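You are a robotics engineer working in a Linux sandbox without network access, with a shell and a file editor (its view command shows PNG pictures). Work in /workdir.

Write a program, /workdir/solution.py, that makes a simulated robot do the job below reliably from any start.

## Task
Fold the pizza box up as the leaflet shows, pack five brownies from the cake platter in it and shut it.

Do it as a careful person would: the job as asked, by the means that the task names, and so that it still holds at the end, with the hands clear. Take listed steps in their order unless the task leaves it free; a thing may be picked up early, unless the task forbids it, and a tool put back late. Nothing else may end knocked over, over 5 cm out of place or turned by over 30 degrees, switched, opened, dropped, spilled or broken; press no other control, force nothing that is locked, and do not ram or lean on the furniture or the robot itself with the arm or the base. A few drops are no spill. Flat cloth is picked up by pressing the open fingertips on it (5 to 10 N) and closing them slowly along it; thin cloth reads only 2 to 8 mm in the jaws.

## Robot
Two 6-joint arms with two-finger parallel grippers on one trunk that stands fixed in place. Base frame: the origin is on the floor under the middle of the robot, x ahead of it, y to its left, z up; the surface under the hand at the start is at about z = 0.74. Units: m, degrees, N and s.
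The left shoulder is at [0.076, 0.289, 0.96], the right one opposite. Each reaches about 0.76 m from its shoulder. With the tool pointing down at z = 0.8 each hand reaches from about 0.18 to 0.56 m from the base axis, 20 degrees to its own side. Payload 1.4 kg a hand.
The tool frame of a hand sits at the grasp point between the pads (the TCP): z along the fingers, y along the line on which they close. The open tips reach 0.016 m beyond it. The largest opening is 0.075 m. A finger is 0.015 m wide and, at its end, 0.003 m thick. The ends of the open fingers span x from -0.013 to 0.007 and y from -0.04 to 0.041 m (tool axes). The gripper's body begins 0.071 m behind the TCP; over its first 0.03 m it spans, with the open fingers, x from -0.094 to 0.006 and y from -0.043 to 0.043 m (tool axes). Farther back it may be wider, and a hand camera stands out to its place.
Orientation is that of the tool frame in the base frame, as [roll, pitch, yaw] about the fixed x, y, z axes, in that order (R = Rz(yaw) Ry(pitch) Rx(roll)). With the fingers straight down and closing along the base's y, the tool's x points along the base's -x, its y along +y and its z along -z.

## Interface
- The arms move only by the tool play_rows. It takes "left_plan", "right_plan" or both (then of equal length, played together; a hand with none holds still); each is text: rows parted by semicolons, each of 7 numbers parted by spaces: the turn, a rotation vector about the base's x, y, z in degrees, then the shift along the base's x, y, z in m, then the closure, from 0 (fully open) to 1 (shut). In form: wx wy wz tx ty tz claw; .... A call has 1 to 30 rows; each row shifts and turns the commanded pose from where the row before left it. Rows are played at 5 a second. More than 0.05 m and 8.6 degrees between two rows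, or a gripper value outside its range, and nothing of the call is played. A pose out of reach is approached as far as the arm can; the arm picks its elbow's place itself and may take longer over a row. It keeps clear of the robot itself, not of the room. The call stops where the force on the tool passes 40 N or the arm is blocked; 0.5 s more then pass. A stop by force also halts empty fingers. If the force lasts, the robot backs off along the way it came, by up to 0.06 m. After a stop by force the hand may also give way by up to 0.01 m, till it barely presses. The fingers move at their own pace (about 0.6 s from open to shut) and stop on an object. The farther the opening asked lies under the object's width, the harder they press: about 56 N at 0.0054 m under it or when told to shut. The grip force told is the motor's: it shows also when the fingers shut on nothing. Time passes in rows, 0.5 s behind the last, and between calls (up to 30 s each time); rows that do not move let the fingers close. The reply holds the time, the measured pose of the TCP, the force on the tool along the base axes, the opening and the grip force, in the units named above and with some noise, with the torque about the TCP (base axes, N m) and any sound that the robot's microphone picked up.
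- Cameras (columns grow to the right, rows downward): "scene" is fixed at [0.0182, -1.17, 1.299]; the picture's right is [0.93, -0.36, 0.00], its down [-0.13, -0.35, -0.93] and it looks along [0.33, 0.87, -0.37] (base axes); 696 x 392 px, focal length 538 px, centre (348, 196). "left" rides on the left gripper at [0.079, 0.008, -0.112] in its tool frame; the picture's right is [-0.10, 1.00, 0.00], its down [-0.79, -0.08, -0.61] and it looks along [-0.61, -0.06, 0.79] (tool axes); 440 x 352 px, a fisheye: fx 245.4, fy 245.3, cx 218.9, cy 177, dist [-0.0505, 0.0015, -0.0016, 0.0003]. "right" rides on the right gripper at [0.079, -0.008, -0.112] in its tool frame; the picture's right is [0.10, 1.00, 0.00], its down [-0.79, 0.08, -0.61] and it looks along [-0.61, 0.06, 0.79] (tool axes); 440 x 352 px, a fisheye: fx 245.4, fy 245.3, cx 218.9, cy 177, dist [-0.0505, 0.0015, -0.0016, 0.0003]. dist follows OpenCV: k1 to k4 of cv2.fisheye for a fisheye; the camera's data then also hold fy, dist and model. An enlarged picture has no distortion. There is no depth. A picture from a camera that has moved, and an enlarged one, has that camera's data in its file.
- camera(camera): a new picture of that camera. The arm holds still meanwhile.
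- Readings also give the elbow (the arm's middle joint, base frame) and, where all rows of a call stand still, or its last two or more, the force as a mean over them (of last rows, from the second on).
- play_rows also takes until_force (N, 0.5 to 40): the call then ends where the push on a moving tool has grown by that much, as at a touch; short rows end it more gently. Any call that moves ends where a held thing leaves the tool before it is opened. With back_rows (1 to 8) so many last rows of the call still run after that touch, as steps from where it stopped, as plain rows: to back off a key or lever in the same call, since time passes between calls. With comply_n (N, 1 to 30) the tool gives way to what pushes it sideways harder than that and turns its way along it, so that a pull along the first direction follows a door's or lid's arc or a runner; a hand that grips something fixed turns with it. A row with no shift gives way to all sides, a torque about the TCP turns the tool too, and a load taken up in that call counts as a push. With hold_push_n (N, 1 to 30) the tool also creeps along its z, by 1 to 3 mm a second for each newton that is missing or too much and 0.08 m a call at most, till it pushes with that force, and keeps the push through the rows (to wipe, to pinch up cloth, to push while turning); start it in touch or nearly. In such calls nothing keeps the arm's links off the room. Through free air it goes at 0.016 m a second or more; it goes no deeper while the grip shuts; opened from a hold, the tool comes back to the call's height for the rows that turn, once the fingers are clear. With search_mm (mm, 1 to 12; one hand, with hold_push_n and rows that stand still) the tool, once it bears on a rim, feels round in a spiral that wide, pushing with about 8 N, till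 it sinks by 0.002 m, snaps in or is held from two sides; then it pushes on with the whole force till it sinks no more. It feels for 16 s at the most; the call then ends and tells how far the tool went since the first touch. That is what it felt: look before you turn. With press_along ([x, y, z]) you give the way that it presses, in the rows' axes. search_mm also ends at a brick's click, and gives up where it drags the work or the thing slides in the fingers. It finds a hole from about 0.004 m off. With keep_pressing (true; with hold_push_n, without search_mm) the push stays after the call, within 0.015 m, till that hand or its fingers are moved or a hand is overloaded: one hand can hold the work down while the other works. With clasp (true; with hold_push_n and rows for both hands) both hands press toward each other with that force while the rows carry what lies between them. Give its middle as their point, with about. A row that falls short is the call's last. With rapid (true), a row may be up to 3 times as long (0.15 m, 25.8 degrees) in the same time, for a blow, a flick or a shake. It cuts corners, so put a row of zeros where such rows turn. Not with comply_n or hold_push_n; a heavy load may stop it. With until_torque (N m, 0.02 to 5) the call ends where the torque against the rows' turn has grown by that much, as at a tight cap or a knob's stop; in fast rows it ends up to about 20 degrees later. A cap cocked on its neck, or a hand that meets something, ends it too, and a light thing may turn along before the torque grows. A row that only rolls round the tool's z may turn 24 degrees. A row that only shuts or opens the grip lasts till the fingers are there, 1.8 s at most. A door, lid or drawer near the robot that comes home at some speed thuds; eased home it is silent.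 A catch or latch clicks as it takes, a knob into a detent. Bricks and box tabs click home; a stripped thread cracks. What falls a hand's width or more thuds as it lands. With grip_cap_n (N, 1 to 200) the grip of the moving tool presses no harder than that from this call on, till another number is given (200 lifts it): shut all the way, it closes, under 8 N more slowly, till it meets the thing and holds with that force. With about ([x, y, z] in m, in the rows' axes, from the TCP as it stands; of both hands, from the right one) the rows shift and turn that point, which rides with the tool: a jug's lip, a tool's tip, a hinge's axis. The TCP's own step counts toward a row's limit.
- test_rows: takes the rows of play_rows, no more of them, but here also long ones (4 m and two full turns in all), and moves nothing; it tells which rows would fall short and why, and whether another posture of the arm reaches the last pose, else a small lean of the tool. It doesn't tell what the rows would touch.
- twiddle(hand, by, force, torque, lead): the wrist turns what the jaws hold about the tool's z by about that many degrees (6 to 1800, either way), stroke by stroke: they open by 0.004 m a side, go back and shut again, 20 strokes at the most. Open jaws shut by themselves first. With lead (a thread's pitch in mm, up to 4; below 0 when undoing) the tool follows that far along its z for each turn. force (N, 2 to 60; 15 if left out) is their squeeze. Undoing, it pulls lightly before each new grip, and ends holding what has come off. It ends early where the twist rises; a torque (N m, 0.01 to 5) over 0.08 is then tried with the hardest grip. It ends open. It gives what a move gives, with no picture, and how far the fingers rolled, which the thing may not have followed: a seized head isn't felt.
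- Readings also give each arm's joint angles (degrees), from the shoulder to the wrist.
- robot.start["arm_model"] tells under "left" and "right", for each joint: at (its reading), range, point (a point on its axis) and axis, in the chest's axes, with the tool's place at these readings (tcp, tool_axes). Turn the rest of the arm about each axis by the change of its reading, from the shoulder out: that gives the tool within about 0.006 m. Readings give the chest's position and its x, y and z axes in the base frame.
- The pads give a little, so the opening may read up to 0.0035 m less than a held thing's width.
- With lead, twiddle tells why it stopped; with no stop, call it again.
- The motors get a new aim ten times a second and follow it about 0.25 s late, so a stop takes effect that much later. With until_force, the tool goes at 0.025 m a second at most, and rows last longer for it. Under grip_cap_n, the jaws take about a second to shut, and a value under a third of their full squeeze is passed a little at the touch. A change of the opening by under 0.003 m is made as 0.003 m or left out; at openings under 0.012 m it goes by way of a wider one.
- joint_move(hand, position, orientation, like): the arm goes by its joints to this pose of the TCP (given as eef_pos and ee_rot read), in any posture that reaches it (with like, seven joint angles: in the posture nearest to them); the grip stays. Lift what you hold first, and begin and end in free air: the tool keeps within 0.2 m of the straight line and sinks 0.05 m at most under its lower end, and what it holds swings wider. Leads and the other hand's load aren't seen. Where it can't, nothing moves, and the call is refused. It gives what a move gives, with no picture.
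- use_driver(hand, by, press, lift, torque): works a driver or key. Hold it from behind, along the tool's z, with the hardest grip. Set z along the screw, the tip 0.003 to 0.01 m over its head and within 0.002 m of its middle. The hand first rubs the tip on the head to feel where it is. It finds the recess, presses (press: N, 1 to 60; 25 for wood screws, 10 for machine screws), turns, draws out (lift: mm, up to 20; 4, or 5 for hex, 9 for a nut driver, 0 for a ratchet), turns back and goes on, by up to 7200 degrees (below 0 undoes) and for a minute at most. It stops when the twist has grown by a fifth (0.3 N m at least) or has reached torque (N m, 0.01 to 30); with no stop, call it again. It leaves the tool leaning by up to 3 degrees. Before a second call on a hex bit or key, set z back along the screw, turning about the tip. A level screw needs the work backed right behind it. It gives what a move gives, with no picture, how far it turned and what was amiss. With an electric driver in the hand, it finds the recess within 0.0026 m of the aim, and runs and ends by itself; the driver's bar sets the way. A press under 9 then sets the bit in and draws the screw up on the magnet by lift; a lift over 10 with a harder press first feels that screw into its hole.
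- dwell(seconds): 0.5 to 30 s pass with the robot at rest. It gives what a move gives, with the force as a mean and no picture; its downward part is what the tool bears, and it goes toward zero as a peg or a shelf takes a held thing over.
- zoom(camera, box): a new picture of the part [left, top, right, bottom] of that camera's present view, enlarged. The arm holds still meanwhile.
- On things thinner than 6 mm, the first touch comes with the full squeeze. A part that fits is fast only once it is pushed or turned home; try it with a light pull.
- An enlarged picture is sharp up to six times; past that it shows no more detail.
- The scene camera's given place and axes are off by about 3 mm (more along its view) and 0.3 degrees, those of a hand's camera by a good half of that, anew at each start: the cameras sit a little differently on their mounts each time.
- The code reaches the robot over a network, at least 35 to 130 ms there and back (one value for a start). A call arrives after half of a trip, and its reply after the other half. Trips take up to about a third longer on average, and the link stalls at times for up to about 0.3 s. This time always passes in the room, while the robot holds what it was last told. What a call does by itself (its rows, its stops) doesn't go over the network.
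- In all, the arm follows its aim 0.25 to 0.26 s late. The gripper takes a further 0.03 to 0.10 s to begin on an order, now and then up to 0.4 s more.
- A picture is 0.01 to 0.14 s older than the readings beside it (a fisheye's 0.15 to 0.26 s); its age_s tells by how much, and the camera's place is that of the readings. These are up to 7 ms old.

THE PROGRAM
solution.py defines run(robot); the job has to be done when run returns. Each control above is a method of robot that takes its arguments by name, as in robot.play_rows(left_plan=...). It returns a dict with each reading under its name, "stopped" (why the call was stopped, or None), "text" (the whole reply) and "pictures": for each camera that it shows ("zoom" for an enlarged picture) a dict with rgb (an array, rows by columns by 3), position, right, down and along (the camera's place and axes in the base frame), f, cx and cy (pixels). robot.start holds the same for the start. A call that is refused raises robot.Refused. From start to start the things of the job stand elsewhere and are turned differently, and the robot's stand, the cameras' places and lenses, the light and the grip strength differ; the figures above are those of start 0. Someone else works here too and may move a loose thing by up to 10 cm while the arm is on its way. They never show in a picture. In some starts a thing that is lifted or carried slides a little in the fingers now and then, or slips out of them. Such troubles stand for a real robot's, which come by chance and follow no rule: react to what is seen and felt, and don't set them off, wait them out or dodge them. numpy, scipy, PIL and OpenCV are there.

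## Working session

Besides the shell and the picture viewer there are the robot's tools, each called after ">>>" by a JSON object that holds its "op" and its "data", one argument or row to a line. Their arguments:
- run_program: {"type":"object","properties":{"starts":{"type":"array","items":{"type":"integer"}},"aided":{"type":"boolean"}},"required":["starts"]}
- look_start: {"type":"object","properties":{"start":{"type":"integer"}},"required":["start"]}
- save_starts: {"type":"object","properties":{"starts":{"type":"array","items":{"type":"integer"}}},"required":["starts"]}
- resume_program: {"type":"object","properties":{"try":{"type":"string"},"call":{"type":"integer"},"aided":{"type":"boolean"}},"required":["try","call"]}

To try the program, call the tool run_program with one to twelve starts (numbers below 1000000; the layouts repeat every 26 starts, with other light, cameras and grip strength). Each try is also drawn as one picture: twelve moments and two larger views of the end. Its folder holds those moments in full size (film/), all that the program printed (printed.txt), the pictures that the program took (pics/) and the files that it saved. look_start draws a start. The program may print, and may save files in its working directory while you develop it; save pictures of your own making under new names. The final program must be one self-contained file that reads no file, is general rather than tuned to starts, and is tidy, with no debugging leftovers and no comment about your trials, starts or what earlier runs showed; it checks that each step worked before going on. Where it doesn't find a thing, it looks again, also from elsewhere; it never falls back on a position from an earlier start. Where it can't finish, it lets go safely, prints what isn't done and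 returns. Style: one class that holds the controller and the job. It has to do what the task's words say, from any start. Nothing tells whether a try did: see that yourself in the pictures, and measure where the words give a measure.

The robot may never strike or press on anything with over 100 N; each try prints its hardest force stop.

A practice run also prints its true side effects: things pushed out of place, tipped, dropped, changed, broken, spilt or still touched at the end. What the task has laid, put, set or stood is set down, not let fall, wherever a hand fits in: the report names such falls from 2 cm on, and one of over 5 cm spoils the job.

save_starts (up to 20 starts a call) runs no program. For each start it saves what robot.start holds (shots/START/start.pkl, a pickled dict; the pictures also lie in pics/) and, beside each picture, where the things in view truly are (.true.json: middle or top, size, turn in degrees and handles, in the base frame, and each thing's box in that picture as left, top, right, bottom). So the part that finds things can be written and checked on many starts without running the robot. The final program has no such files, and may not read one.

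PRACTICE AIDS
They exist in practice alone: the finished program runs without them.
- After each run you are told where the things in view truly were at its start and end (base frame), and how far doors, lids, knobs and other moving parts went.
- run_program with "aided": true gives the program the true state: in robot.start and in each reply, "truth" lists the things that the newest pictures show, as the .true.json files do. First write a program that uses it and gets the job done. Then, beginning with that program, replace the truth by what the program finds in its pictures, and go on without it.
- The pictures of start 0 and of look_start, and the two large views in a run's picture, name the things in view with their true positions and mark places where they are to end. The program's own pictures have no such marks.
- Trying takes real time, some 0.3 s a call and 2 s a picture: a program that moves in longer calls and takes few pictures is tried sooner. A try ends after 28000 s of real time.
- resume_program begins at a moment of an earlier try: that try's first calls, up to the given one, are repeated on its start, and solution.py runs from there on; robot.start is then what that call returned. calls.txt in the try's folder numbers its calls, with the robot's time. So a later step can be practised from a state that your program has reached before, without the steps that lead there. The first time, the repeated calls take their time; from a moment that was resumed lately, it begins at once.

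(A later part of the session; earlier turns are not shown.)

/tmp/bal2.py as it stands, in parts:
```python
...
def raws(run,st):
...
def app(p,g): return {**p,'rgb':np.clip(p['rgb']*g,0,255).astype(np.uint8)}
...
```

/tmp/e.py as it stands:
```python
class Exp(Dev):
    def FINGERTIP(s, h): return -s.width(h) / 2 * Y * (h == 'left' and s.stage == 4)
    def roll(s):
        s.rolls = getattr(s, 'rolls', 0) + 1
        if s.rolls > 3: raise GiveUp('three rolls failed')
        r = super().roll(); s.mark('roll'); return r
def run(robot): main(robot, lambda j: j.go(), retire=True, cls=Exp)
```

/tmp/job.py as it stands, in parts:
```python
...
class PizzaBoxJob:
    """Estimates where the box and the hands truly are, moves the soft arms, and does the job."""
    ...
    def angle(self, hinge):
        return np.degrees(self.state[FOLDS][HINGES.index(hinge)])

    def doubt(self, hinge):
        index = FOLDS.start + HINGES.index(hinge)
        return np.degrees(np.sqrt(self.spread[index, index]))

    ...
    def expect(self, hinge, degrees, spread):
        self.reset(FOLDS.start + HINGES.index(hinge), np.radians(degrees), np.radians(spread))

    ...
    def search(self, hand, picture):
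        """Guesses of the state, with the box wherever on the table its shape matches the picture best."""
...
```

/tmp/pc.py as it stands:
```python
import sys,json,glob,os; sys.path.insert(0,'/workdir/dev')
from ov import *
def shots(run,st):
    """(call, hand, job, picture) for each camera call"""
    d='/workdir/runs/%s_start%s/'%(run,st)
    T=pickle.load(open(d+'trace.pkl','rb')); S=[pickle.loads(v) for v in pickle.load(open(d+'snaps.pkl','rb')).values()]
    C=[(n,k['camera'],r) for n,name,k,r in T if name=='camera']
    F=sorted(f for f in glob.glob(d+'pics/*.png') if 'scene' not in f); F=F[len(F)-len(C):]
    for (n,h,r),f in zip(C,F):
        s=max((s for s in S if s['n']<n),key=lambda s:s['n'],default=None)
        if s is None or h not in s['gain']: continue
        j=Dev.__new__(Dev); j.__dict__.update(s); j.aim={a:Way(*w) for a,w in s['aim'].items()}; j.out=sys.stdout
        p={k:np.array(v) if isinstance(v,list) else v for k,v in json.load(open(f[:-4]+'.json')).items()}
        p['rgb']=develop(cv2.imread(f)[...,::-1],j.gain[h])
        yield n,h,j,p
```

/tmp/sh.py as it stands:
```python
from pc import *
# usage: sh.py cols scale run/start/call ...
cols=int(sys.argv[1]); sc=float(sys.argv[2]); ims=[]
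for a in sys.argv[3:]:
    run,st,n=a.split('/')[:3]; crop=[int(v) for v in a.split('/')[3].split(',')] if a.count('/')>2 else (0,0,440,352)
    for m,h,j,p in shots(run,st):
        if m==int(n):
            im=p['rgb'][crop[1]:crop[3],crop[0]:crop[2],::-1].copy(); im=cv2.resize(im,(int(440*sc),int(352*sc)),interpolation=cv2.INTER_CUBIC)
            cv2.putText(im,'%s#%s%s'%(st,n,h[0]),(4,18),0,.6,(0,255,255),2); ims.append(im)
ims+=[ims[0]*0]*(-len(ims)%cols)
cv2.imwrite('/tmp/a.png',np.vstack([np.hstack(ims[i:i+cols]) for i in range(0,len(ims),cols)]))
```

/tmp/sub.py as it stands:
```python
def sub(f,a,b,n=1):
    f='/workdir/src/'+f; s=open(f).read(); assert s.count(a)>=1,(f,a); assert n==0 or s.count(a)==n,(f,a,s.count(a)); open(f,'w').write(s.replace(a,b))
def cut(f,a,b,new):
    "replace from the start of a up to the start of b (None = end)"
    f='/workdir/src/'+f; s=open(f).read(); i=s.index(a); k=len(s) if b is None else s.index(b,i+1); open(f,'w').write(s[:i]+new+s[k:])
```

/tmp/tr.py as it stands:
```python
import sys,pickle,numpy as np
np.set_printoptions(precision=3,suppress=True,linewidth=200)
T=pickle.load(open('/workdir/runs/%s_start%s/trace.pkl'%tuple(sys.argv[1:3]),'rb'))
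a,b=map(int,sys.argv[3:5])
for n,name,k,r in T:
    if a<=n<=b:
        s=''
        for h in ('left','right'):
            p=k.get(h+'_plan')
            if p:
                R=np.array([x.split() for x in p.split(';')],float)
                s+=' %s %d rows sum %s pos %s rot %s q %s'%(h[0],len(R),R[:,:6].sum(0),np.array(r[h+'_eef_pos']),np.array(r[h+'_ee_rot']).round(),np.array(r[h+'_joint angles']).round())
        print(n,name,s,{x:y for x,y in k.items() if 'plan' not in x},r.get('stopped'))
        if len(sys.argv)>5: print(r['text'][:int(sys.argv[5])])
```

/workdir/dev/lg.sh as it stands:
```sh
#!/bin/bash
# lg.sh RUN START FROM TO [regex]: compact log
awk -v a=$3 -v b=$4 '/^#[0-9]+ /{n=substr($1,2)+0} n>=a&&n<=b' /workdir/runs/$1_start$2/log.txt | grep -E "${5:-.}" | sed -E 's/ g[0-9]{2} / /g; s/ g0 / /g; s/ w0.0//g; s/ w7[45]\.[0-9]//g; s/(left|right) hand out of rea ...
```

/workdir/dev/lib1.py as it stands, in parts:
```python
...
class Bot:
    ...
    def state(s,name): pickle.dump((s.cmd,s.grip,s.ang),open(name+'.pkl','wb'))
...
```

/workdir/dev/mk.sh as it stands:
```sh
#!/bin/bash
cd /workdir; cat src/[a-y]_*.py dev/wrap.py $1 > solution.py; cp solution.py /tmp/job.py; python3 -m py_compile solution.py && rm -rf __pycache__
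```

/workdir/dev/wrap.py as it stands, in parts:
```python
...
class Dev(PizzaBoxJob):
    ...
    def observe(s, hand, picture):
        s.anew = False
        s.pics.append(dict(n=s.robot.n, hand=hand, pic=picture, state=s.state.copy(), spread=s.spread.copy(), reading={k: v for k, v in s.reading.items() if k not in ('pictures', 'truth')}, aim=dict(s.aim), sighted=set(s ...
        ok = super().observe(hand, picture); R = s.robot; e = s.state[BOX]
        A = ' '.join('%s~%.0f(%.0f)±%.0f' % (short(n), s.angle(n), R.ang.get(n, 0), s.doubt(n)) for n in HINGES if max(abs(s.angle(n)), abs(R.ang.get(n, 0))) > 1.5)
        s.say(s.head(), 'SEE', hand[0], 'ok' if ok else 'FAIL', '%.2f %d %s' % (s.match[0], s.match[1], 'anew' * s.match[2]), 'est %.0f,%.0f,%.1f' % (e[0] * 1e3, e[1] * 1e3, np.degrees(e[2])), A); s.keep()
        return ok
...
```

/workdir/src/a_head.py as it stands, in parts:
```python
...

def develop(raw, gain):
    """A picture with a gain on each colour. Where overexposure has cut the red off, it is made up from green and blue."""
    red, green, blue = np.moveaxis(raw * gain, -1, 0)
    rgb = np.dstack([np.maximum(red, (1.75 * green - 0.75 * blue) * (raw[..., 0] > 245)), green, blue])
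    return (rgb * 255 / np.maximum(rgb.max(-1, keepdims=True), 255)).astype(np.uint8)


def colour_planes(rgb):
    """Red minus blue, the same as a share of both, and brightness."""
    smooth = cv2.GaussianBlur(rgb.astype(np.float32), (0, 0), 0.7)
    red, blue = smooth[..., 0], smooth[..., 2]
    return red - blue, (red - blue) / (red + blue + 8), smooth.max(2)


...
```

```bash
cd /workdir; sed -n 1,100p dev/wrap.py | grep -n -i "snaps\|def observe\|def save" | cut -c1-220; sed -n 118,186p src/b_see.py; grep -n "def find_edges" -A16 src/a_head.py
```

```text
30:        s.out = open('log.txt', 'w', buffering=1); s.snaps = {}; s.pics = []; s.told = {}
33:            S = pickle.load(open(glob.glob('/workdir/runs/%s_start%d' % (resume, START))[0] + '/snaps.pkl', 'rb'))
35:            d['aim'] = {h: Way(*w) for h, w in d['aim'].items()}; d['bracing'] = set(d['bracing']); s.__dict__.update(d); pad(s); s.gain.update({h: g.mean() / g for h, g in s.__dict__.pop('grey', {}).items()}); s.snap
38:        d = {k: v for k, v in s.__dict__.items() if k not in ('robot', 'out', 'snaps', 'pics', 'told', 'hold', 'out_dir')}
41:        s.snaps[s.robot.t] = pickle.dumps({**d, 'n': s.robot.n, 'ang': dict(s.robot.ang)})
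70:    def observe(s, hand, picture):
98:            pickle.dump(s.snaps, open('snaps.pkl', 'wb'))
    def slopes(self, function, state, hand):
        """Derivatives of a function of the state, by the entries that bear on this hand's camera."""
        value = function(state)
        result = np.zeros((len(value), len(state)))
        for index in np.r_[ARM[hand], BOX, WOBBLE, TILT]:
            nudged = state.copy()
            nudged[index] += 1e-5
            result[:, index] = (function(nudged) - value) / 1e-5
        return result

    def solve(self, state, slopes, misses, weights):
        """One step of the iterated Kalman filter: the state and spread that explain the misses at state."""
        information = slopes.T @ (slopes * weights[:, None])
        spread = np.linalg.solve(np.eye(len(state)) + self.spread @ information, self.spread)
        step = spread @ (slopes.T @ (weights * (misses + slopes @ (state - self.state))))
        return self.state + step, (spread + spread.T) / 2

    def learn_fingertips(self, hand, picture):
        """Calibrate the camera's mount on the two fingertips, if both are seen against the card."""
        tips = np.array([[0.0058, side * (self.width(hand) / 2 + 0.002), 0.0148] for side in (-1, 1)])

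        def pixels(state):
            place, axes = self.mount(hand, picture, state)
            return project(picture, (tips - place) @ axes).ravel()

        planes = colour_planes(picture['rgb'])
        found = [find_fingertip(planes, pixel) for pixel in pixels(self.state).reshape(2, 2)]
        if all(pixel is not None for pixel in found):
            misses = np.ravel(found) - pixels(self.state)
            if np.abs(misses).max() < 11:
                self.state, self.spread = self.solve(self.state, self.slopes(pixels, self.state, hand), misses,
                                                     1 / vec(2, 1, 2, 1) ** 2)

    def fit(self, hand, picture, state, reaches):
        """Fit the box's outline to a picture, from a first guess: state, spread, share and count of matches."""
        planes = colour_planes(picture['rgb'])
        spread = self.spread
        for reach in reaches:
            place, axes = self.eye_in_box(hand, picture, state)
            shape = fold_blank(state[FOLDS])
            panel, point, aside, along, bare = outline_from(shape, place)
            panel, point, aside, along = panel[bare], point[bare], aside[bare], along[bare]
            pixel = project(picture, (point - place) @ axes)
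            gradient = np.stack([project(picture, (point + 1e-5 * e - place) @ axes) - pixel for e in np.eye(3)], -1) / 1e-5
            normal = np.einsum('nij,nj->ni', gradient, along)[:, ::-1] * [-1, 1]
            normal *= (np.sign(np.einsum('ni,nij,nj->n', normal, gradient, aside)) / np.linalg.norm(normal, axis=1))[:, None]
            offset, found, clear = find_edges(planes, pixel, normal, reach)
            if found.sum() < 12:
                return state, spread, 0, 0
            pull = np.einsum('ni,nij->nj', normal, gradient)[found]
            panel, point, offset = panel[found], point[found], offset[found]

            def pose(trial):
                moved, turned = self.eye_in_box(hand, picture, trial)
                return np.r_[moved, rotvec_of(turned @ axes.T)]

            slopes = -np.c_[pull, cross(point - place, pull)] @ self.slopes(pose, state, hand)
            for number, hinge in enumerate(HINGES):
                rotation, shift = shape[0][number + 1], shape[1][number + 1]
                swing = cross(rotation @ cross(PANELS[hinge].outward, Z), point - rotation @ PANELS[hinge].hinge - shift)
                slopes[:, FOLDS.start + number] = (pull * swing).sum(1) * MOVED_BY[panel, number]
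            better = state
            for _ in range(3):
                left = offset - slopes @ (better - state)
                weights = 1 / (1 + (left / (reach / 4)) ** 2) / max(1.2, reach / 2) ** 2
                better, spread = self.solve(state, slopes, offset, weights)
            state = better
        matches = np.sum(np.abs(left) < 1.5)
        return state, spread, matches / max(np.sum(clear | found), 1), matches
315:def find_edges(planes, pixels, normals, reach):
316-    """Look along each normal for the step from card to its surroundings: offset, found, and open to view."""
317-    steps = np.arange(-reach - 3, reach + 3.01, 0.5)
318-    lines = pixels[:, None] + steps[:, None] * normals[:, None]
319-    tint, warmth, light = (sample(plane, lines) for plane in planes)
320-    drop = tint[:, 4:-8] - tint[:, 8:-4]
321-    valid = (warmth[:, :-12] > 0.14) & (warmth[:, 12:] < 0.12) & (light[:, 12:] > BLACK)
322-    best = (drop * valid * (1 - 0.3 * np.abs(steps[6:-6]) / reach)).argmax(1)
323-    rows, inner = np.arange(len(best)), np.clip(best, 1, drop.shape[1] - 2)
324-    before, peak, after = (drop[rows, inner + k] for k in (-1, 0, 1))
325-    offset = steps[inner + 6] + 0.5 * np.clip(0.5 * (before - after) / np.minimum(before - 2 * peak + after, -1e-3), -1, 1)
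326-    middle = len(steps) // 2
327-    clear = (light[:, middle + 6] > DARK) & ((light[:, middle - 6] > DARK) | (warmth[:, middle - 6] > 0.14))
328-    return offset, valid[rows, inner] & (peak > 10) & (best == inner), clear
329-
330-
331-def find_fingertip(planes, pixel):
```

```bash
cd /tmp; sed -n 36,42p /workdir/dev/wrap.py | cut -c1-200; grep -n "s.snapshot\|s.keep\|\.save(" /workdir/dev/wrap.py | cut -c1-160; cat > sc3.py <<'E'
from bal2 import *
np.set_printoptions(precision=2,suppress=True,linewidth=200)
ims=[]
for run,st,ns in (('098',88,(281,286)),('097',79,(229,234)),('098',90,(276,)),('098',64,(288,))):
  for n,h,j,p,j2 in raws(run,st):
    if n in ns:
        print(run,st,n,'snap',j.n,j2.n,'gain',j.gain[h],'raw lid',p['rgb'][20:50,270:285].mean((0,1)), 'prior BW %.0f±%.1f'%(j.angle('back wall'),j.doubt('back wall')))
        k=j.state.copy(),j.spread.copy()
        for new in (0,1):
            q={**p,'rgb':develop(p['rgb'],j.gain[h])} if new else app(p,j.gain[h])
            j.state,j.spread=k[0].copy(),k[1].copy()
            if n in (286,234): j.expect('back wall',j.angle('back wall'),7)
            ok=PizzaBoxJob.observe(j,h,q); print('   ',new,ok,'%.0f'%j.angle('back wall'))
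            w=colour_planes(q['rgb'])[1][:176,140:380]; ims.append(cv2.applyColorMap(np.clip(w*800,0,255).astype(np.uint8),cv2.COLORMAP_JET)*(w>0.13)[...,None].astype(np.uint8))
cv2.imwrite('/tmp/a.png',np.vstack([np.hstack(ims[i::2]) for i in (0,1)]))
E
python3 sc3.py
```

```text
    def say(s, *a): print(*a, file=s.out)
    def keep(s):
        d = {k: v for k, v in s.__dict__.items() if k not in ('robot', 'out', 'snaps', 'pics', 'told', 'hold', 'out_dir')}
        d['aim'] = {h: tuple(w) for h, w in s.aim.items()}
        d['reading'] = {k: v for k, v in s.reading.items() if k != 'pictures'}
        s.snaps[s.robot.t] = pickle.dumps({**d, 'n': s.robot.n, 'ang': dict(s.robot.ang)})
    def where(s):
63:        s.say(s.head() + o, (s.reading['stopped'] or '')[-110:], *[l[-150:] for l in x]); s.keep()
67:        if len(s.aim) == 2: s.keep()
75:        s.say(s.head(), 'SEE', hand[0], 'ok' if ok else 'FAIL', '%.2f %d %s' % (s.match[0], s.match[1], 'anew' * s.match[2]), 'est %.0f,%.0f,%.1f' % (e[0] * 
100:        R = s.robot; m = 'MARK %s #%d t%.0f ' % (tag, R.n, R.t) + ' '.join('%s=%.0f' % (short(n), v) for n, v in R.ang.items() if abs(v) > 1.5); s.say(m); S
098 88 281 snap 279 282 gain [0.9  0.95 1.01] raw lid [254.62 251.42 183.61] prior BW 29±4.9
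    0 True 28
    1 True 29
098 88 286 snap 284 287 gain [0.9  0.95 1.01] raw lid [254.71 254.72 197.62] prior BW 39±2.0
    0 True 49
    1 True 27
097 79 229 snap 227 230 gain [1.06 1.1  1.06] raw lid [84.31 80.16 80.16] prior BW 31±5.0
    0 True 33
    1 True 33
097 79 234 snap 232 235 gain [1.06 1.1  1.06] raw lid [254.26 243.98 189.84] prior BW 37±1.9
    0 True 43
    1 True 27
098 90 276 snap 274 277 gain [0.92 0.87 0.86] raw lid [251.05 224.29 168.55] prior BW 30±4.9
    0 True 22
    1 True 22
098 64 288 snap 286 289 gain [1.03 1.01 1.01] raw lid [145.94 124.33  92.5 ] prior BW 28±4.9
    0 False 28
    1 False 28
```

View /tmp/a.png

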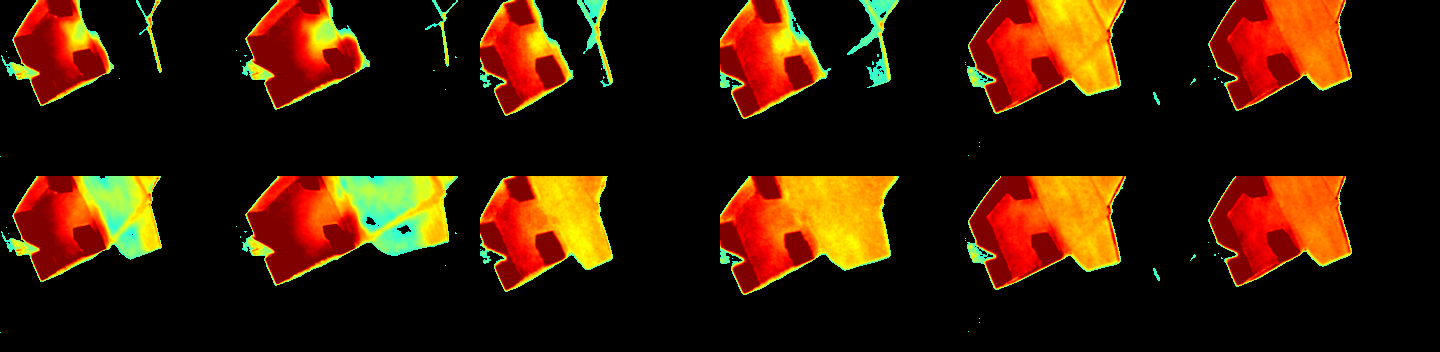

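```bash
cd /workdir; cat > /tmp/p5.py <<'E'
exec(open('/tmp/sub.py').read())
cut('a_head.py','def develop(','def colour_planes(','''def develop(raw, gain):
    """A picture with a gain on each colour. Where overexposure has cut green or red off, they are made up as for card."""
    red, green, blue = np.moveaxis(raw * gain, -1, 0)
    green = green + 0.6 * np.maximum(green - blue, 0) * (raw[..., 1] > 250)
    rgb = np.dstack([np.maximum(red, (1.75 * green - 0.75 * blue) * (raw[..., 0] > 245)), green, blue])
    return (rgb * 255 / np.maximum(rgb.max(-1, keepdims=True), 255)).astype(np.uint8)


''')
E
python3 /tmp/p5.py; W=210 dev/lg.sh 098 64 426 470 | grep -v SEE | head -50
```

```text
MARK stage7 #426 WT=89 IW=91 FW=89 nBE=103 BW=22 nFE=90 nW=93 fFE=90 nS=89 FL=78 fS=91 fW=86 fBE=103
#427 take_box |l -12,97,103 w30.0 F-0,-0,1 
#429 take_box |l -16,100,65 w30.0 F-0,-0,-0 
#430 take_box |l -15,97,30 w30.0 F-0,-1,1 
#431 take_box B331,126,1.0 IW=92 |l -18,96,27 w9.2 F-1,0,2 
#432 slide B372,158,1.0 |l 25,128,28 w9.2 F-1,-1,0 
#433 hold_stil |l -15,100,28 w9.2 F1,-2,14 
#434 lower_lid |r -2,-374,181 F-1,0,0 
#435 lower_lid |r 1,-311,63 F0,-0,-1 
#436 lower_lid |r -5,-310,54 F0,1,-1 
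#437 lower_lid |r -1,-310,58 F-0,-0,-1 
#438 lower_lid L=10 |r -3,-84,187 F2,0,-0 
#439 leave_box WT=86 IW=93 |l -18,99,74 w30.0 F-1,-0,-1 
#440 lower_lid |l -0,113,27 F0,1,-0 
#441 lower_lid |l -0,106,27 F2,1,-0 
#442 lower_lid B382,168,6.0 L=40 fW=80 BW=91 |r 8,-11,139 F-3,-14,16 
#443 lower_lid B384,191,6.0 |l -1,142,79 F0,1,-1 
#444 lower_lid |l 0,131,110 F-1,-1,0 
#445 lower_lid fW=79 |l 1,80,79 F1,1,-0 
#446 lower_lid B389,217,4.0 |r 17,27,128 F-1,-5,12 |l 0,91,64 F-0,-1,0 
#447 lower_lid |l -0,133,76 F-0,-1,0 
#448 lower_lid fW=78 |r 17,28,129 F-2,-8,18 
#449 lower_lid L=39 nBE=107 |r 8,3,107 F1,-1,2 
#450 lower_lid |l -1,132,108 F-1,-1,-1 
#451 lower_lid |l 0,131,110 F0,-0,0 
#452 lower_lid |l -2,75,79 F1,2,-1 
#453 lower_lid B389,221,4.0 L=40 |r 6,5,101 F-3,-7,12 |l -0,90,64 F-1,-1,0 
#454 lower_lid |l 1,129,77 F-1,-1,0 
#455 lower_lid nBE=108 |r 5,6,101 F-3,-8,15 
#456 lower_lid |r 6,1,100 F1,0,3 
#457 lower_lid |l 2,131,109 F1,0,-1 
#458 lower_lid |l -1,70,79 F0,1,-0 
#459 lower_lid B390,225,3.0 |r 5,5,96 F-2,-6,9 |l -1,90,63 F-1,-1,1 
#460 lower_lid |l 0,131,77 F-1,-1,0 
#461 lower_lid B391,225,3.0 |r 5,7,97 F-2,-7,14 
#462 lower_lid |r 4,-2,93 F0,1,2 
#463 lower_lid B392,239,2.0 L=27 BW=78 |r -1,-3,168 F-0,-2,0 |l -0,201,149 F-0,0,-1 
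#464 park fS=89 nBE=103 BW=40 |r -47,-596,227 w73.2 F1,-0,0 
#465 inspect |l -0,130,149 F-0,0,1 
#467 take_box |l -14,99,101 w29.6 F0,1,-0 
#469 take_box |l -16,97,66 w29.6 F-0,0,1 
#470 take_box |l -16,99,28 w29.6 F0,-0,1 
```

```bash
cd /workdir; W=170 dev/lg.sh 098 64 270 426 "fW=|MARK" | grep -v SEE; for d in runs/09[5678]_*; do echo -n "$(basename $d | sed s/_start/_/) "; grep -E "MARK stage(6|7)" $d/log.txt | while read l; do echo -n "| $(echo $l | grep -oE '(fW|nW|FL)=-?[0-9]+' | sort | sed -E 's/.*=//' | tr '\n' ' ')"; done; echo; done | paste - - - 
```

```text
#281 recover fW=158 FL=-16 L=-0 |l -15,99,17 w8.8 F0,2,4 
#282 twist FL=-5 fW=86 |r 86,-307,192 w25.2 F-1,-1,-1 
MARK stage6 #317 WT=89 IW=91 FW=89 nBE=103 BW=22 nFE=90 nW=93 fFE=90 nS=89 FL=78 fS=91 fW=86 fBE=103
MARK stage7 #426 WT=89 IW=91 FW=89 nBE=103 BW=22 nFE=90 nW=93 fFE=90 nS=89 FL=78 fS=91 fW=86 fBE=103
095_52 | 78 93 93 | 78 93 93 	095_53 | 79 94 92 | 78 94 92 	095_54 | 77 94 93 | 77 94 93 
095_55 | 77 93 93 | 77 93 93 	095_56 | 78 94 92 | 78 94 92 	095_57 | 78 94 94 | 78 94 93 
095_58 | 78 93 93 | 78 93 93 	095_59 | 78 93 93 | 78 93 93 	095_60 | 77 93 93 | 77 93 93 
095_61 | 80 93 92 | 80 93 92 	095_62 | 77 93 92 | 77 93 92 	095_63 
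096_64 | 78 95 92 	096_65 | 77 93 93 | 77 93 93 	096_66 | 79 93 92 | 79 93 92 
096_67 | 78 93 94 | 78 93 94 	096_68 | 76 92 92 | 76 92 92 	096_69 | 78 93 92 | 78 93 92 
096_70 | 78 93 93 | 78 93 93 	096_71 | 78 93 93 | 78 93 93 	096_73 | 78 94 92 | 78 94 92 
096_74 | 80 94 92 | 80 94 92 	096_75 | 77 93 93 | 77 93 93 	096_76 | 79 93 93 | 79 93 93 
097_61 | 76 94 93 | 76 94 93 	097_63 | 79 93 92 | 78 93 92 	097_64 | 75 86 93 | 75 86 93 
097_68 | 79 93 93 | 79 93 93 	097_71 | 79 92 93 | 79 92 93 	097_77 | 78 93 92 | 78 93 92 
097_78 | 78 93 93 | 78 93 93 	097_79 | 76 93 92 | 76 93 92 	097_80 
097_81 | 78 93 93 | 78 93 93 	097_82 	097_84 | 78 93 93 
098_61 | 80 94 86 | 80 94 86 	098_64 | 78 86 93 | 78 86 93 	098_77 | 77 93 92 
098_80 | 78 93 92 | 78 93 92 	098_82 | 79 94 92 | 79 94 92 	098_84 | 80 94 93 | 80 94 93 
098_85 | 78 94 93 | 78 94 93 	098_86 | 80 93 93 | 80 93 93 	098_87 | 80 94 92 | 80 94 92 
098_88 	098_89 | 79 94 93 | 79 94 93 	098_90 | 78 94 92 | 77 94 92 
```

```bash
cd /workdir; awk '/^#[0-9]+ /{n=substr($1,2)+0} n>=277&&n<=283' runs/098_start64/log.txt | grep -v SEE | cut -c1-260; python3 /tmp/tr.py 098 64 279 281 | cut -c1-700 | tail -12; grep -n "recover" runs/098_start61/log.txt | cut -c1-200; grep -c "held thing" runs/09[5678]_*/log.txt | grep -v ":0" | tr '\n' ' '
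```

```text
#278 t577 twist:1536  |r 125,-279,103 w65.6 g0 F0,1,-0 
#279 t580 twist:1537 B378,309,-20.0 tilt14 L=2 |r 124,-277,102 w2.0 g51 F1,1,-0 
#281 t588 recover:815 fW=158 FL=-16 L=-0 |l -15,99,17 w8.8 g32 F0,2,4 
#281 t588 twist:1542  |r 68,-281,103 w2.0 g51 F-0,1,-0 
#282 t592 twist:1544 FL=-5 fW=86 |r 86,-307,192 w25.2 g0 F-1,-1,-1 
#283 t594 stand_bac:1524  |r 79,-428,170 w75.2 g0 F1,-0,1 
279 play_rows  r 9 rows sum [ 0.681 -1.116 -0.006 -0.001  0.001  0.006] pos [0.397 0.045 0.959] rot [128.  -8. 177.] q [29. 33.  0. 86. 33. 44. 48.] {'grip_cap_n': 200} None
280 play_rows  r 30 rows sum [ -47.633 -120.002   88.969   -0.084    0.035    0.029] pos [0.317 0.076 0.986] rot [-125.    4.  -55.] q [ 69.   8.   0. 116.   4. 115. -66.] {} stopped in row 30 (right hand): the arm was blocked; the commanded pose is now the measured one
281 play_rows  l 1 rows sum [ 0.201 -0.193  0.252 -0.001 -0.004 -0.004] pos [0.39  0.416 0.772] rot [-166.    1.  162.] q [-21.  45.   0.  92.  51.  78. -39.] {} None
195:#177 t378 recover:815 IW=113 WT=67 |r -15,-80,3 w0.0 g46 F0,1,23 
198:#180 t383 recover:815 IW=96 WT=84 |r -17,-80,3 w0.0 g46 F0,-1,25 
201:#183 t387 recover:815 FW=90 |r -18,-80,4 w0.0 g46 F1,-0,23 
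203:#185 t391 recover:815  |r -19,-81,4 w0.0 g46 F1,1,22 
```

```bash
cd /workdir; W=120 dev/lg.sh 098 85 291 391 | grep -v -E "look_in|park|overhead" | grep -n -B7 -A5 -E "left the|held thing|recover" | head -40;  W=120 dev/lg.sh 098 85 291 391 "carry|place|set_jaws" | awk '{printf "%s ; ", $0} NR%3==0{print ""}' | sed -E 's/ \|/ /g'
```

```text
#307 set_jaws r 309,-208,12 w43.5 g3 F-1,-0,1  ; #310 carry r 161,-47,66 w43.5 g2 F-1,-1,-0  ; #311 carry r 158,-46,85 w43.5 g2 F-0,0,-1  ; 
#313 carry fBE=96 r 41,-44,88 F2,1,-0  ; #313 carry r 41,-44,88 F2,1,-0  ; #314 set_jaws r 40,-45,89 w62.0 F0,0,0  ; 
#315 place r 34,-53,154 w62.0 F-2,-3,-0  ; #324 set_jaws r 308,-130,18 w43.5 g3 F-0,-0,2  ; #327 carry r 161,-43,63 w43.5 g2 F2,2,-1  ; 
#328 carry r 158,-44,87 w43.5 g2 F1,0,-1  ; #329 carry r -40,-45,94 w43.5 g2 F-0,-1,-1  ; #330 place r -38,-43,22 w43.5 g2 F-1,-1,1  ; 
#331 place r -38,-55,10 w43.5 g2 F-0,1,2  ; #332 set_jaws r -37,-56,10 w62.5 F1,0,0  ; #333 place r -39,-59,89 w62.5 F-0,-0,-1  ; 
#343 set_jaws l 304,-46,12 w42.3 g3 F-1,-0,1  ; #346 carry l 160,11,47 w42.3 g3 F-2,0,-0  ; #347 carry l 160,12,89 w42.3 g3 F0,0,-1  ; 
#348 carry l 44,10,96 w42.3 g3 F2,-0,0  ; #349 place l 41,11,16 w42.3 g3 F-0,-0,2  ; #350 place l 40,-8,10 w42.3 g3 F0,-0,1  ; 
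#351 set_jaws l 37,-7,6 w62.2 F-1,-0,-0  ; #352 place l 38,-7,84 w62.2 F-2,2,-1  ; #362 set_jaws l 309,30,13 w42.3 g3 F1,-0,1  ; 
#364 carry l 160,11,48 w42.3 g3 F-1,0,-0  ; #365 carry l 160,12,93 w42.3 g3 F-0,0,-0  ; #366 carry l -37,12,97 w42.3 g3 F2,0,-0  ; 
#367 place l -39,11,15 w42.3 g3 F1,-0,-0  ; #368 place l -38,-9,12 w42.3 g3 F-0,1,3  ; #369 set_jaws l -38,-8,11 w62.2 F-0,0,1  ; 
#370 place l -37,-10,88 w62.2 F0,-0,-2  ; #380 set_jaws l 302,110,8 w41.5 g4 F-2,-0,0  ; #383 carry l 159,54,45 w41.5 g4 F0,-0,-1  ; 
#384 carry l 159,54,89 w41.5 g4 F0,-0,-1  ; #385 carry l 41,54,93 w41.5 g4 F1,-0,-1  ; #386 place l 40,54,14 w41.5 g4 F0,1,-1  ; 
#387 place l 39,42,10 w41.5 g4 F0,0,2  ; #388 set_jaws l 37,43,9 w61.5 F-1,2,0  ; #389 place l 40,42,86 w61.5 F-1,0,-1  ; 
```

```bash
cd /tmp; cat > slips.py <<'E'
import glob,re,pickle,sys
tot=0;car=0
for d in sorted(glob.glob('/workdir/runs/0[789]*_start*')):
    try: log=open(d+'/log.txt').read()
    except: continue
    if ' carry' not in log and ' place' not in log: continue
    tot+=1
    L=[l for l in log.split('\n') if re.match(r'#\d+ t\d+ (pick|carry|place|set_jaws)',l) and '|' in l]
    held=None
    for a,b in zip(L,L[1:]):
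        wa,wb=(float(re.search(r' w([\d.]+)',x).group(1)) for x in (a,b))
        if 'set_jaws' in a and 34<wa<50 and 'pick' in b: car+=1; t0=int(re.search(r' t(\d+)',a).group(1))
        if 34<wa<50 and wb<20:
            f=lambda x:re.sub(r':\d+| +(?= )','',x)[:70]
            print(d[-11:],'t0',t0,f(a),'->',f(b))
print(tot,car)
E
python3 slips.py; grep -h "held thing" /workdir/runs/098_start85/calls.txt /workdir/runs/098_start85/log.txt | cut -c1-200
```

```text
095_start56 t0 642 #299 t644 pick |r 301,-234,42 w42.8 g3 F1,1,-0  -> #301 t649 carry |r 160,-46,65 w0.0 g41 F1,2,-0 
096_start67 t0 684 #320 t686 pick |l 310,-103,33 w45.4 g3 F0,-1,-1  -> #322 t691 carry |l 157,12,42 w13.4 g0 F-1,-1,0 
097_start61 t0 725 #350 t725 set_jaws |l 258,18,8 w45.8 g3 F-1,0,1  -> #352 t728 pick |l 256,15,35 w9.0 g0 F2,-0,-1 
097_start78 t0 644 #292 t644 set_jaws |r 312,-241,8 w44.0 g2 F-2,-0,0  -> #294 t647 pick |r 311,-243,41 w0.0 g12 F-0,0,1 
097_start78 t0 720 #340 t720 set_jaws |l 304,-85,7 w44.8 g3 F-1,1,-0  -> #342 t724 pick |l 300,-86,35 w13.8 g0 F-1,1,-0 
097_start84 t0 613 #281 t614 pick |r 200,-361,36 w42.8 g3 F-0,0,-0  -> #283 t619 carry |r 158,-177,45 w0.0 g28 F-3,-2,0 
097_start84 t0 636 #294 t636 set_jaws |r 203,-285,6 w44.0 g3 F1,1,2  -> #296 t640 pick |r 199,-284,37 w0.0 g0 F-0,0,-1 
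098_start77 t0 905 #454 t908 pick |r 293,-102,45 w41.4 g4 F-1,-0,-0  -> #456 t912 carry |r 159,-25,44 w0.0 g22 F-2,-1,0 
098_start85 t0 657 #311 t663 carry |r 158,-46,85 w43.5 g2 F-0,0,-1  -> #313 t669 carry fBE=96 |r 41,-44,88 w0.0 g14 F2,1,-0 
098_start86 t0 710 #335 t710 set_jaws |r 196,-210,7 w44.7 g3 F-2,-2,3  -> #337 t714 pick |r 197,-211,32 w0.0 g0 F1,1,-1 
59 242
```

```bash
cd /workdir; W=110 dev/lg.sh 098 77 305 483 | grep -v -E "look_in|park" | awk '{printf "%s ; ", $0} NR%3==0{print ""}' | sed -E 's/ \|/ /g; s/ w(69|7[0-3])\.[0-9]//g' | head -60
```

```text
#305 press_wal l 0,101,85 F-1,0,-0  ; MARK stage6 #305 nS=89 nBE=103 nFE=90 FW=90 WT=86 nW=92 IW=93 fS=90 L=3 FL=77 fW=93 fBE=103 fFE=90 ; #306 overhead BW=24 l 110,-24,221 F-0,-0,-0  ; 
#308 overhead l -32,-25,230 F-1,1,-1  ; #311 overhead r 113,-219,225 F-2,-1,-0  ; #313 overhead r -29,-221,225 F-1,-2,-1  ; 
#315 pick r 289,-414,139 F1,-0,0  ; #316 pick r 284,-413,119 F-2,-0,1  ; #318 pick r 300,-409,51 F-1,-1,1  ; 
#320 pick r 307,-409,50 F-2,-0,0  ; #321 pick r 305,-408,51 F-0,0,-0  ; #322 pick r 309,-410,16 F-1,0,1  ; 
#323 set_jaws r 309,-410,14 w42.2 g4 F1,0,1  ; #324 pick r 305,-410,34 w42.2 g4 F0,-0,-2  ; #325 carry r 159,-87,89 w42.2 g3 F-4,-3,-1  ; 
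#326 carry r 160,-85,91 w42.2 g4 F-2,-2,0  ; #327 carry r 42,-44,91 w42.2 g3 F-1,-1,-1  ; #328 place r 40,-45,15 w42.2 g3 F-1,-2,1  ; 
#329 place r 44,-51,11 w42.2 g4 F-0,-0,2  ; #330 set_jaws r 44,-55,10 w62.2 F-1,-0,1  ; #331 place r 44,-57,87 w62.2 F2,2,-0  ; 
#335 pick r 277,-367,136 F-2,0,-0  ; #336 pick r 275,-366,129 F-1,0,-0  ; #338 pick r 294,-365,65 F-1,-1,-0  ; 
#339 pick r 289,-366,53 F-2,0,1  ; #341 pick r 292,-366,50 F-3,-0,0  ; #342 pick r 292,-366,48 F-2,-0,-0  ; 
#343 pick r 296,-365,16 F-1,0,-0  ; #344 set_jaws r 295,-365,15 w42.1 g4 F-1,-0,1  ; #345 pick r 292,-366,39 w42.1 g3 F-0,1,-0  ; 
#346 carry r 162,-173,73 w42.1 g3 F0,-0,-1  ; #347 carry r 160,-172,93 w42.1 g3 F-1,0,-1  ; #348 carry r -38,-42,101 w42.1 g3 F0,0,-0  ; 
#349 carry r -39,-44,95 w42.1 g3 F-0,-2,-1  ; #350 place r -39,-41,24 w42.1 g3 F0,1,1  ; #351 place r -36,-52,16 w42.1 g4 F1,1,2  ; 
#352 set_jaws r -39,-55,15 w62.1 F-1,0,1  ; #353 place r -38,-57,93 w62.1 F-0,-0,-1  ; #356 pick r 271,-279,125 F0,-0,1  ; 
#358 pick r 293,-270,53 F-2,-1,0  ; #360 pick r 297,-266,50 F-2,-0,-0  ; #361 pick r 299,-265,18 F1,-0,0  ; 
#362 set_jaws r 298,-266,12 w42.6 g3 F-2,-1,1  ; #363 pick r 296,-266,36 w42.6 g3 F1,0,-1  ; #364 carry r 158,-31,64 w42.6 g3 F-2,-2,-0  ; 
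#365 carry r 158,-29,83 w42.6 g3 F0,-0,-1  ; #366 carry r 42,11,95 w42.6 g3 F-1,-1,-1  ; #367 place r 38,12,16 w42.6 g3 F-0,-2,-0  ; 
#368 place r 41,-3,15 w42.6 g4 F1,2,2  ; #369 set_jaws B369,117,-1.0 r 41,-6,12 w61.4 F1,0,0  ; #370 place r 41,-9,92 w61.4 F-1,-1,-0  ; 
#373 pick r 268,-197,125 F2,-0,1  ; #375 pick r 291,-196,56 F-3,-1,0  ; #376 pick r 292,-193,48 F-2,-1,-0  ; 
#377 pick r 294,-190,55 F-1,1,0  ; #379 pick r 298,-184,59 F-2,-1,0  ; #380 pick r 294,-184,49 F0,0,-0  ; 
#381 pick r 296,-185,15 F-0,0,1  ; #382 set_jaws r 296,-186,13 w43.4 g2 F-1,0,0  ; #383 pick r 292,-188,34 w43.4 g2 F-0,-0,-2  ; 
#384 carry r 159,-25,66 w43.4 g2 F-1,-1,-0  ; #385 carry r 157,-25,87 w43.4 g2 F1,1,-2  ; #386 carry r 41,52,95 w43.4 g3 F-2,-4,-1  ; 
#387 place r 40,56,19 w43.4 g2 F0,0,-0  ; #388 place r 44,45,14 w43.4 g2 F1,1,1  ; #389 set_jaws r 43,45,13 w62.2 F1,1,-1  ; 
#390 place r 42,41,90 w62.2 F-1,-0,-2  ; #394 pick l 44,54,122 F-0,-0,0  ; #396 pick l 39,54,45 F-0,-1,0  ; 
#398 pick l 41,59,117 F0,0,1  ; #400 pick l 41,58,46 F-1,-1,1  ; #402 pick l 41,62,116 F-1,-1,1  ; 
#404 pick l 40,60,44 F-0,1,0  ; #408 pick l 45,61,116 F-0,1,-0  ; #410 pick l 44,59,46 F-0,0,1  ; 
#412 pick l 41,58,115 F-0,1,0  ; #416 pick l 45,60,115 F-0,-1,1  ; #418 pick l 42,59,45 F-1,-0,0  ; 
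#420 pick l 41,60,113 F-1,1,0  ; #422 pick l 41,58,46 F-0,-0,1  ; #424 pick l 40,62,116 F-1,-0,0  ; 
#426 pick l 40,59,44 F-2,0,0  ; #430 pick l 45,61,115 F0,-1,1  ; #432 pick l 43,58,45 F0,0,0  ; 
#434 pick l 43,57,116 F0,-1,0  ; #438 pick l 45,60,116 F-0,-0,1  ; #443 pick r 260,-111,124 F0,-0,0  ; 
#445 pick r 286,-114,52 F-4,-2,0  ; #446 pick r 291,-110,53 F-3,-2,0  ; #447 pick r 291,-107,56 F1,1,-1  ; 
#449 pick r 295,-101,57 F-4,-1,-0  ; #450 pick r 293,-103,50 F-2,-1,-0  ; #451 pick r 295,-101,22 F-1,-1,0  ; 
#452 set_jaws r 295,-100,19 w41.6 g4 F-1,-0,1  ; #453 pick r 288,-105,33 w41.4 g4 F-1,-1,-1  ; #454 pick r 293,-102,45 w41.4 g4 F-1,-0,-0  ; 
#456 carry r 159,-25,44 F-2,-1,0  ; #456 carry r 159,-25,44 F-2,-1,0  ; #457 set_jaws r 158,-24,46 w61.8 F-2,-1,-1  ; 
#458 place r 158,-25,120 w61.8 F-1,-1,-1  ; #462 pick l 45,57,115 F1,-0,1  ; #464 pick l 42,57,46 F0,0,1  ; 
#466 pick l 42,59,114 F-0,-1,0  ; #468 pick l 41,59,46 F-0,-1,1  ; #470 pick l 41,61,115 F-1,-0,0  ; 
#472 pick l 41,58,46 F0,-0,0  ; #476 pick l 45,60,116 F-0,-0,1  ; #478 pick l 39,58,44 F-1,1,0  ; 
#480 pick l 42,58,117 F-0,-0,0  ; GIVEUP only 4 brownies are in the box ; MARK stop #483 nS=89 nBE=103 nFE=90 BW=24 FW=90 WT=86 nW=92 IW=93 fS=90 L=3 FL=77 fW=93 fBE=103 fFE=90 ; 
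```

```bash
cd /workdir; dev/mk.sh /tmp/e.py; cd /tmp; python3 -c "
from pc import *
print([(n,h[0]) for n,h,j,p in shots('098',77) if 313<n<395])"; python3 sh.py 4 0.9 098/77/317 098/77/319 098/77/333 098/77/337 098/77/340 098/77/355 098/77/372 098/77/392; grep -E "^(PLAN|EASY|CHO)" /workdir/runs/098_start77/log.txt | tail -5 | cut -c1-150; python3 tr.py 098 77 343 352 | cut -c1-200
```

```text
[(314, 'r'), (317, 'r'), (319, 'r'), (334, 'r'), (337, 'r'), (340, 'r'), (355, 'r'), (357, 'r'), (359, 'r'), (372, 'r'), (374, 'r'), (378, 'r'), (392, 'r')]
PLAN arrange:930 s12 - l near front ear 128 0 cpu0.0
PLAN arrange:930 s12 - l inner wall -0.022 [0. 0. 0.] cpu0.0
PLAN arrange:930 s12 - l cpu0.0
PLAN arrange:930 s12 - r far back ear 172 0 cpu0.0
PLAN arrange:930 s12 - r near back ear 172 0 cpu0.0
343 play_rows  r 5 rows sum [-0.145 -0.644 -0.039  0.001  0.    -0.038] pos [ 0.659 -0.226  0.769] rot [179.  32. 180.] q [ 7. 70.  0. 47. 31. 93.  6.] {} None
344 play_rows  r 5 rows sum [0. 0. 0. 0. 0. 0.] pos [ 0.659 -0.226  0.768] rot [179.  32. 180.] q [ 7. 70.  0. 48. 31. 93.  6.] {'grip_cap_n': 2.8} None
345 play_rows  r 4 rows sum [ 0.186 -1.532  0.     0.005  0.001  0.049] pos [ 0.656 -0.226  0.792] rot [179.  32. 180.] q [ 7. 67.  0. 46. 36. 93.  6.] {} None
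346 play_rows  r 10 rows sum [-5.846  6.263 53.937 -0.129  0.193  0.016] pos [ 0.533 -0.037  0.827] rot [-179.   25. -126.] q [ 28.  54.   0.  60.  42.  80. -24.] {} None
347 play_rows  r 4 rows sum [ 0.568 -1.059  0.     0.002  0.001  0.037] pos [ 0.531 -0.036  0.848] rot [-179.   25. -125.] q [ 28.  54.   0.  56.  47.  80. -24.] {} None
348 play_rows  r 9 rows sum [-4.572  5.029 35.58  -0.196  0.13  -0.011] pos [0.339 0.096 0.855] rot [178.  21. -91.] q [ 53.  45.   0.  71.  48.  76. -34.] {} None
349 play_rows  r 3 rows sum [-1.048  0.098 -0.525 -0.002 -0.003 -0.008] pos [0.339 0.095 0.849] rot [178.  20. -91.] q [ 53.  45.   0.  71.  48.  77. -34.] {} None
350 play_rows  r 7 rows sum [ 0.392 -0.361 -0.068  0.     0.    -0.076] pos [0.339 0.097 0.776] rot [178.  20. -91.] q [ 53.  51.   0.  78.  35.  77. -34.] {} None
351 play_rows  r 5 rows sum [ 0.481  0.437  0.135  0.003 -0.016 -0.004] pos [0.341 0.086 0.768] rot [178.  22. -91.] q [ 52.  50.   0.  82.  31.  76. -35.] {} None
352 play_rows  r 5 rows sum [0. 0. 0. 0. 0. 0.] pos [0.34  0.084 0.768] rot [178.  21. -91.] q [ 52.  50.   0.  82.  32.  76. -35.] {'grip_cap_n': 2.8} None
```

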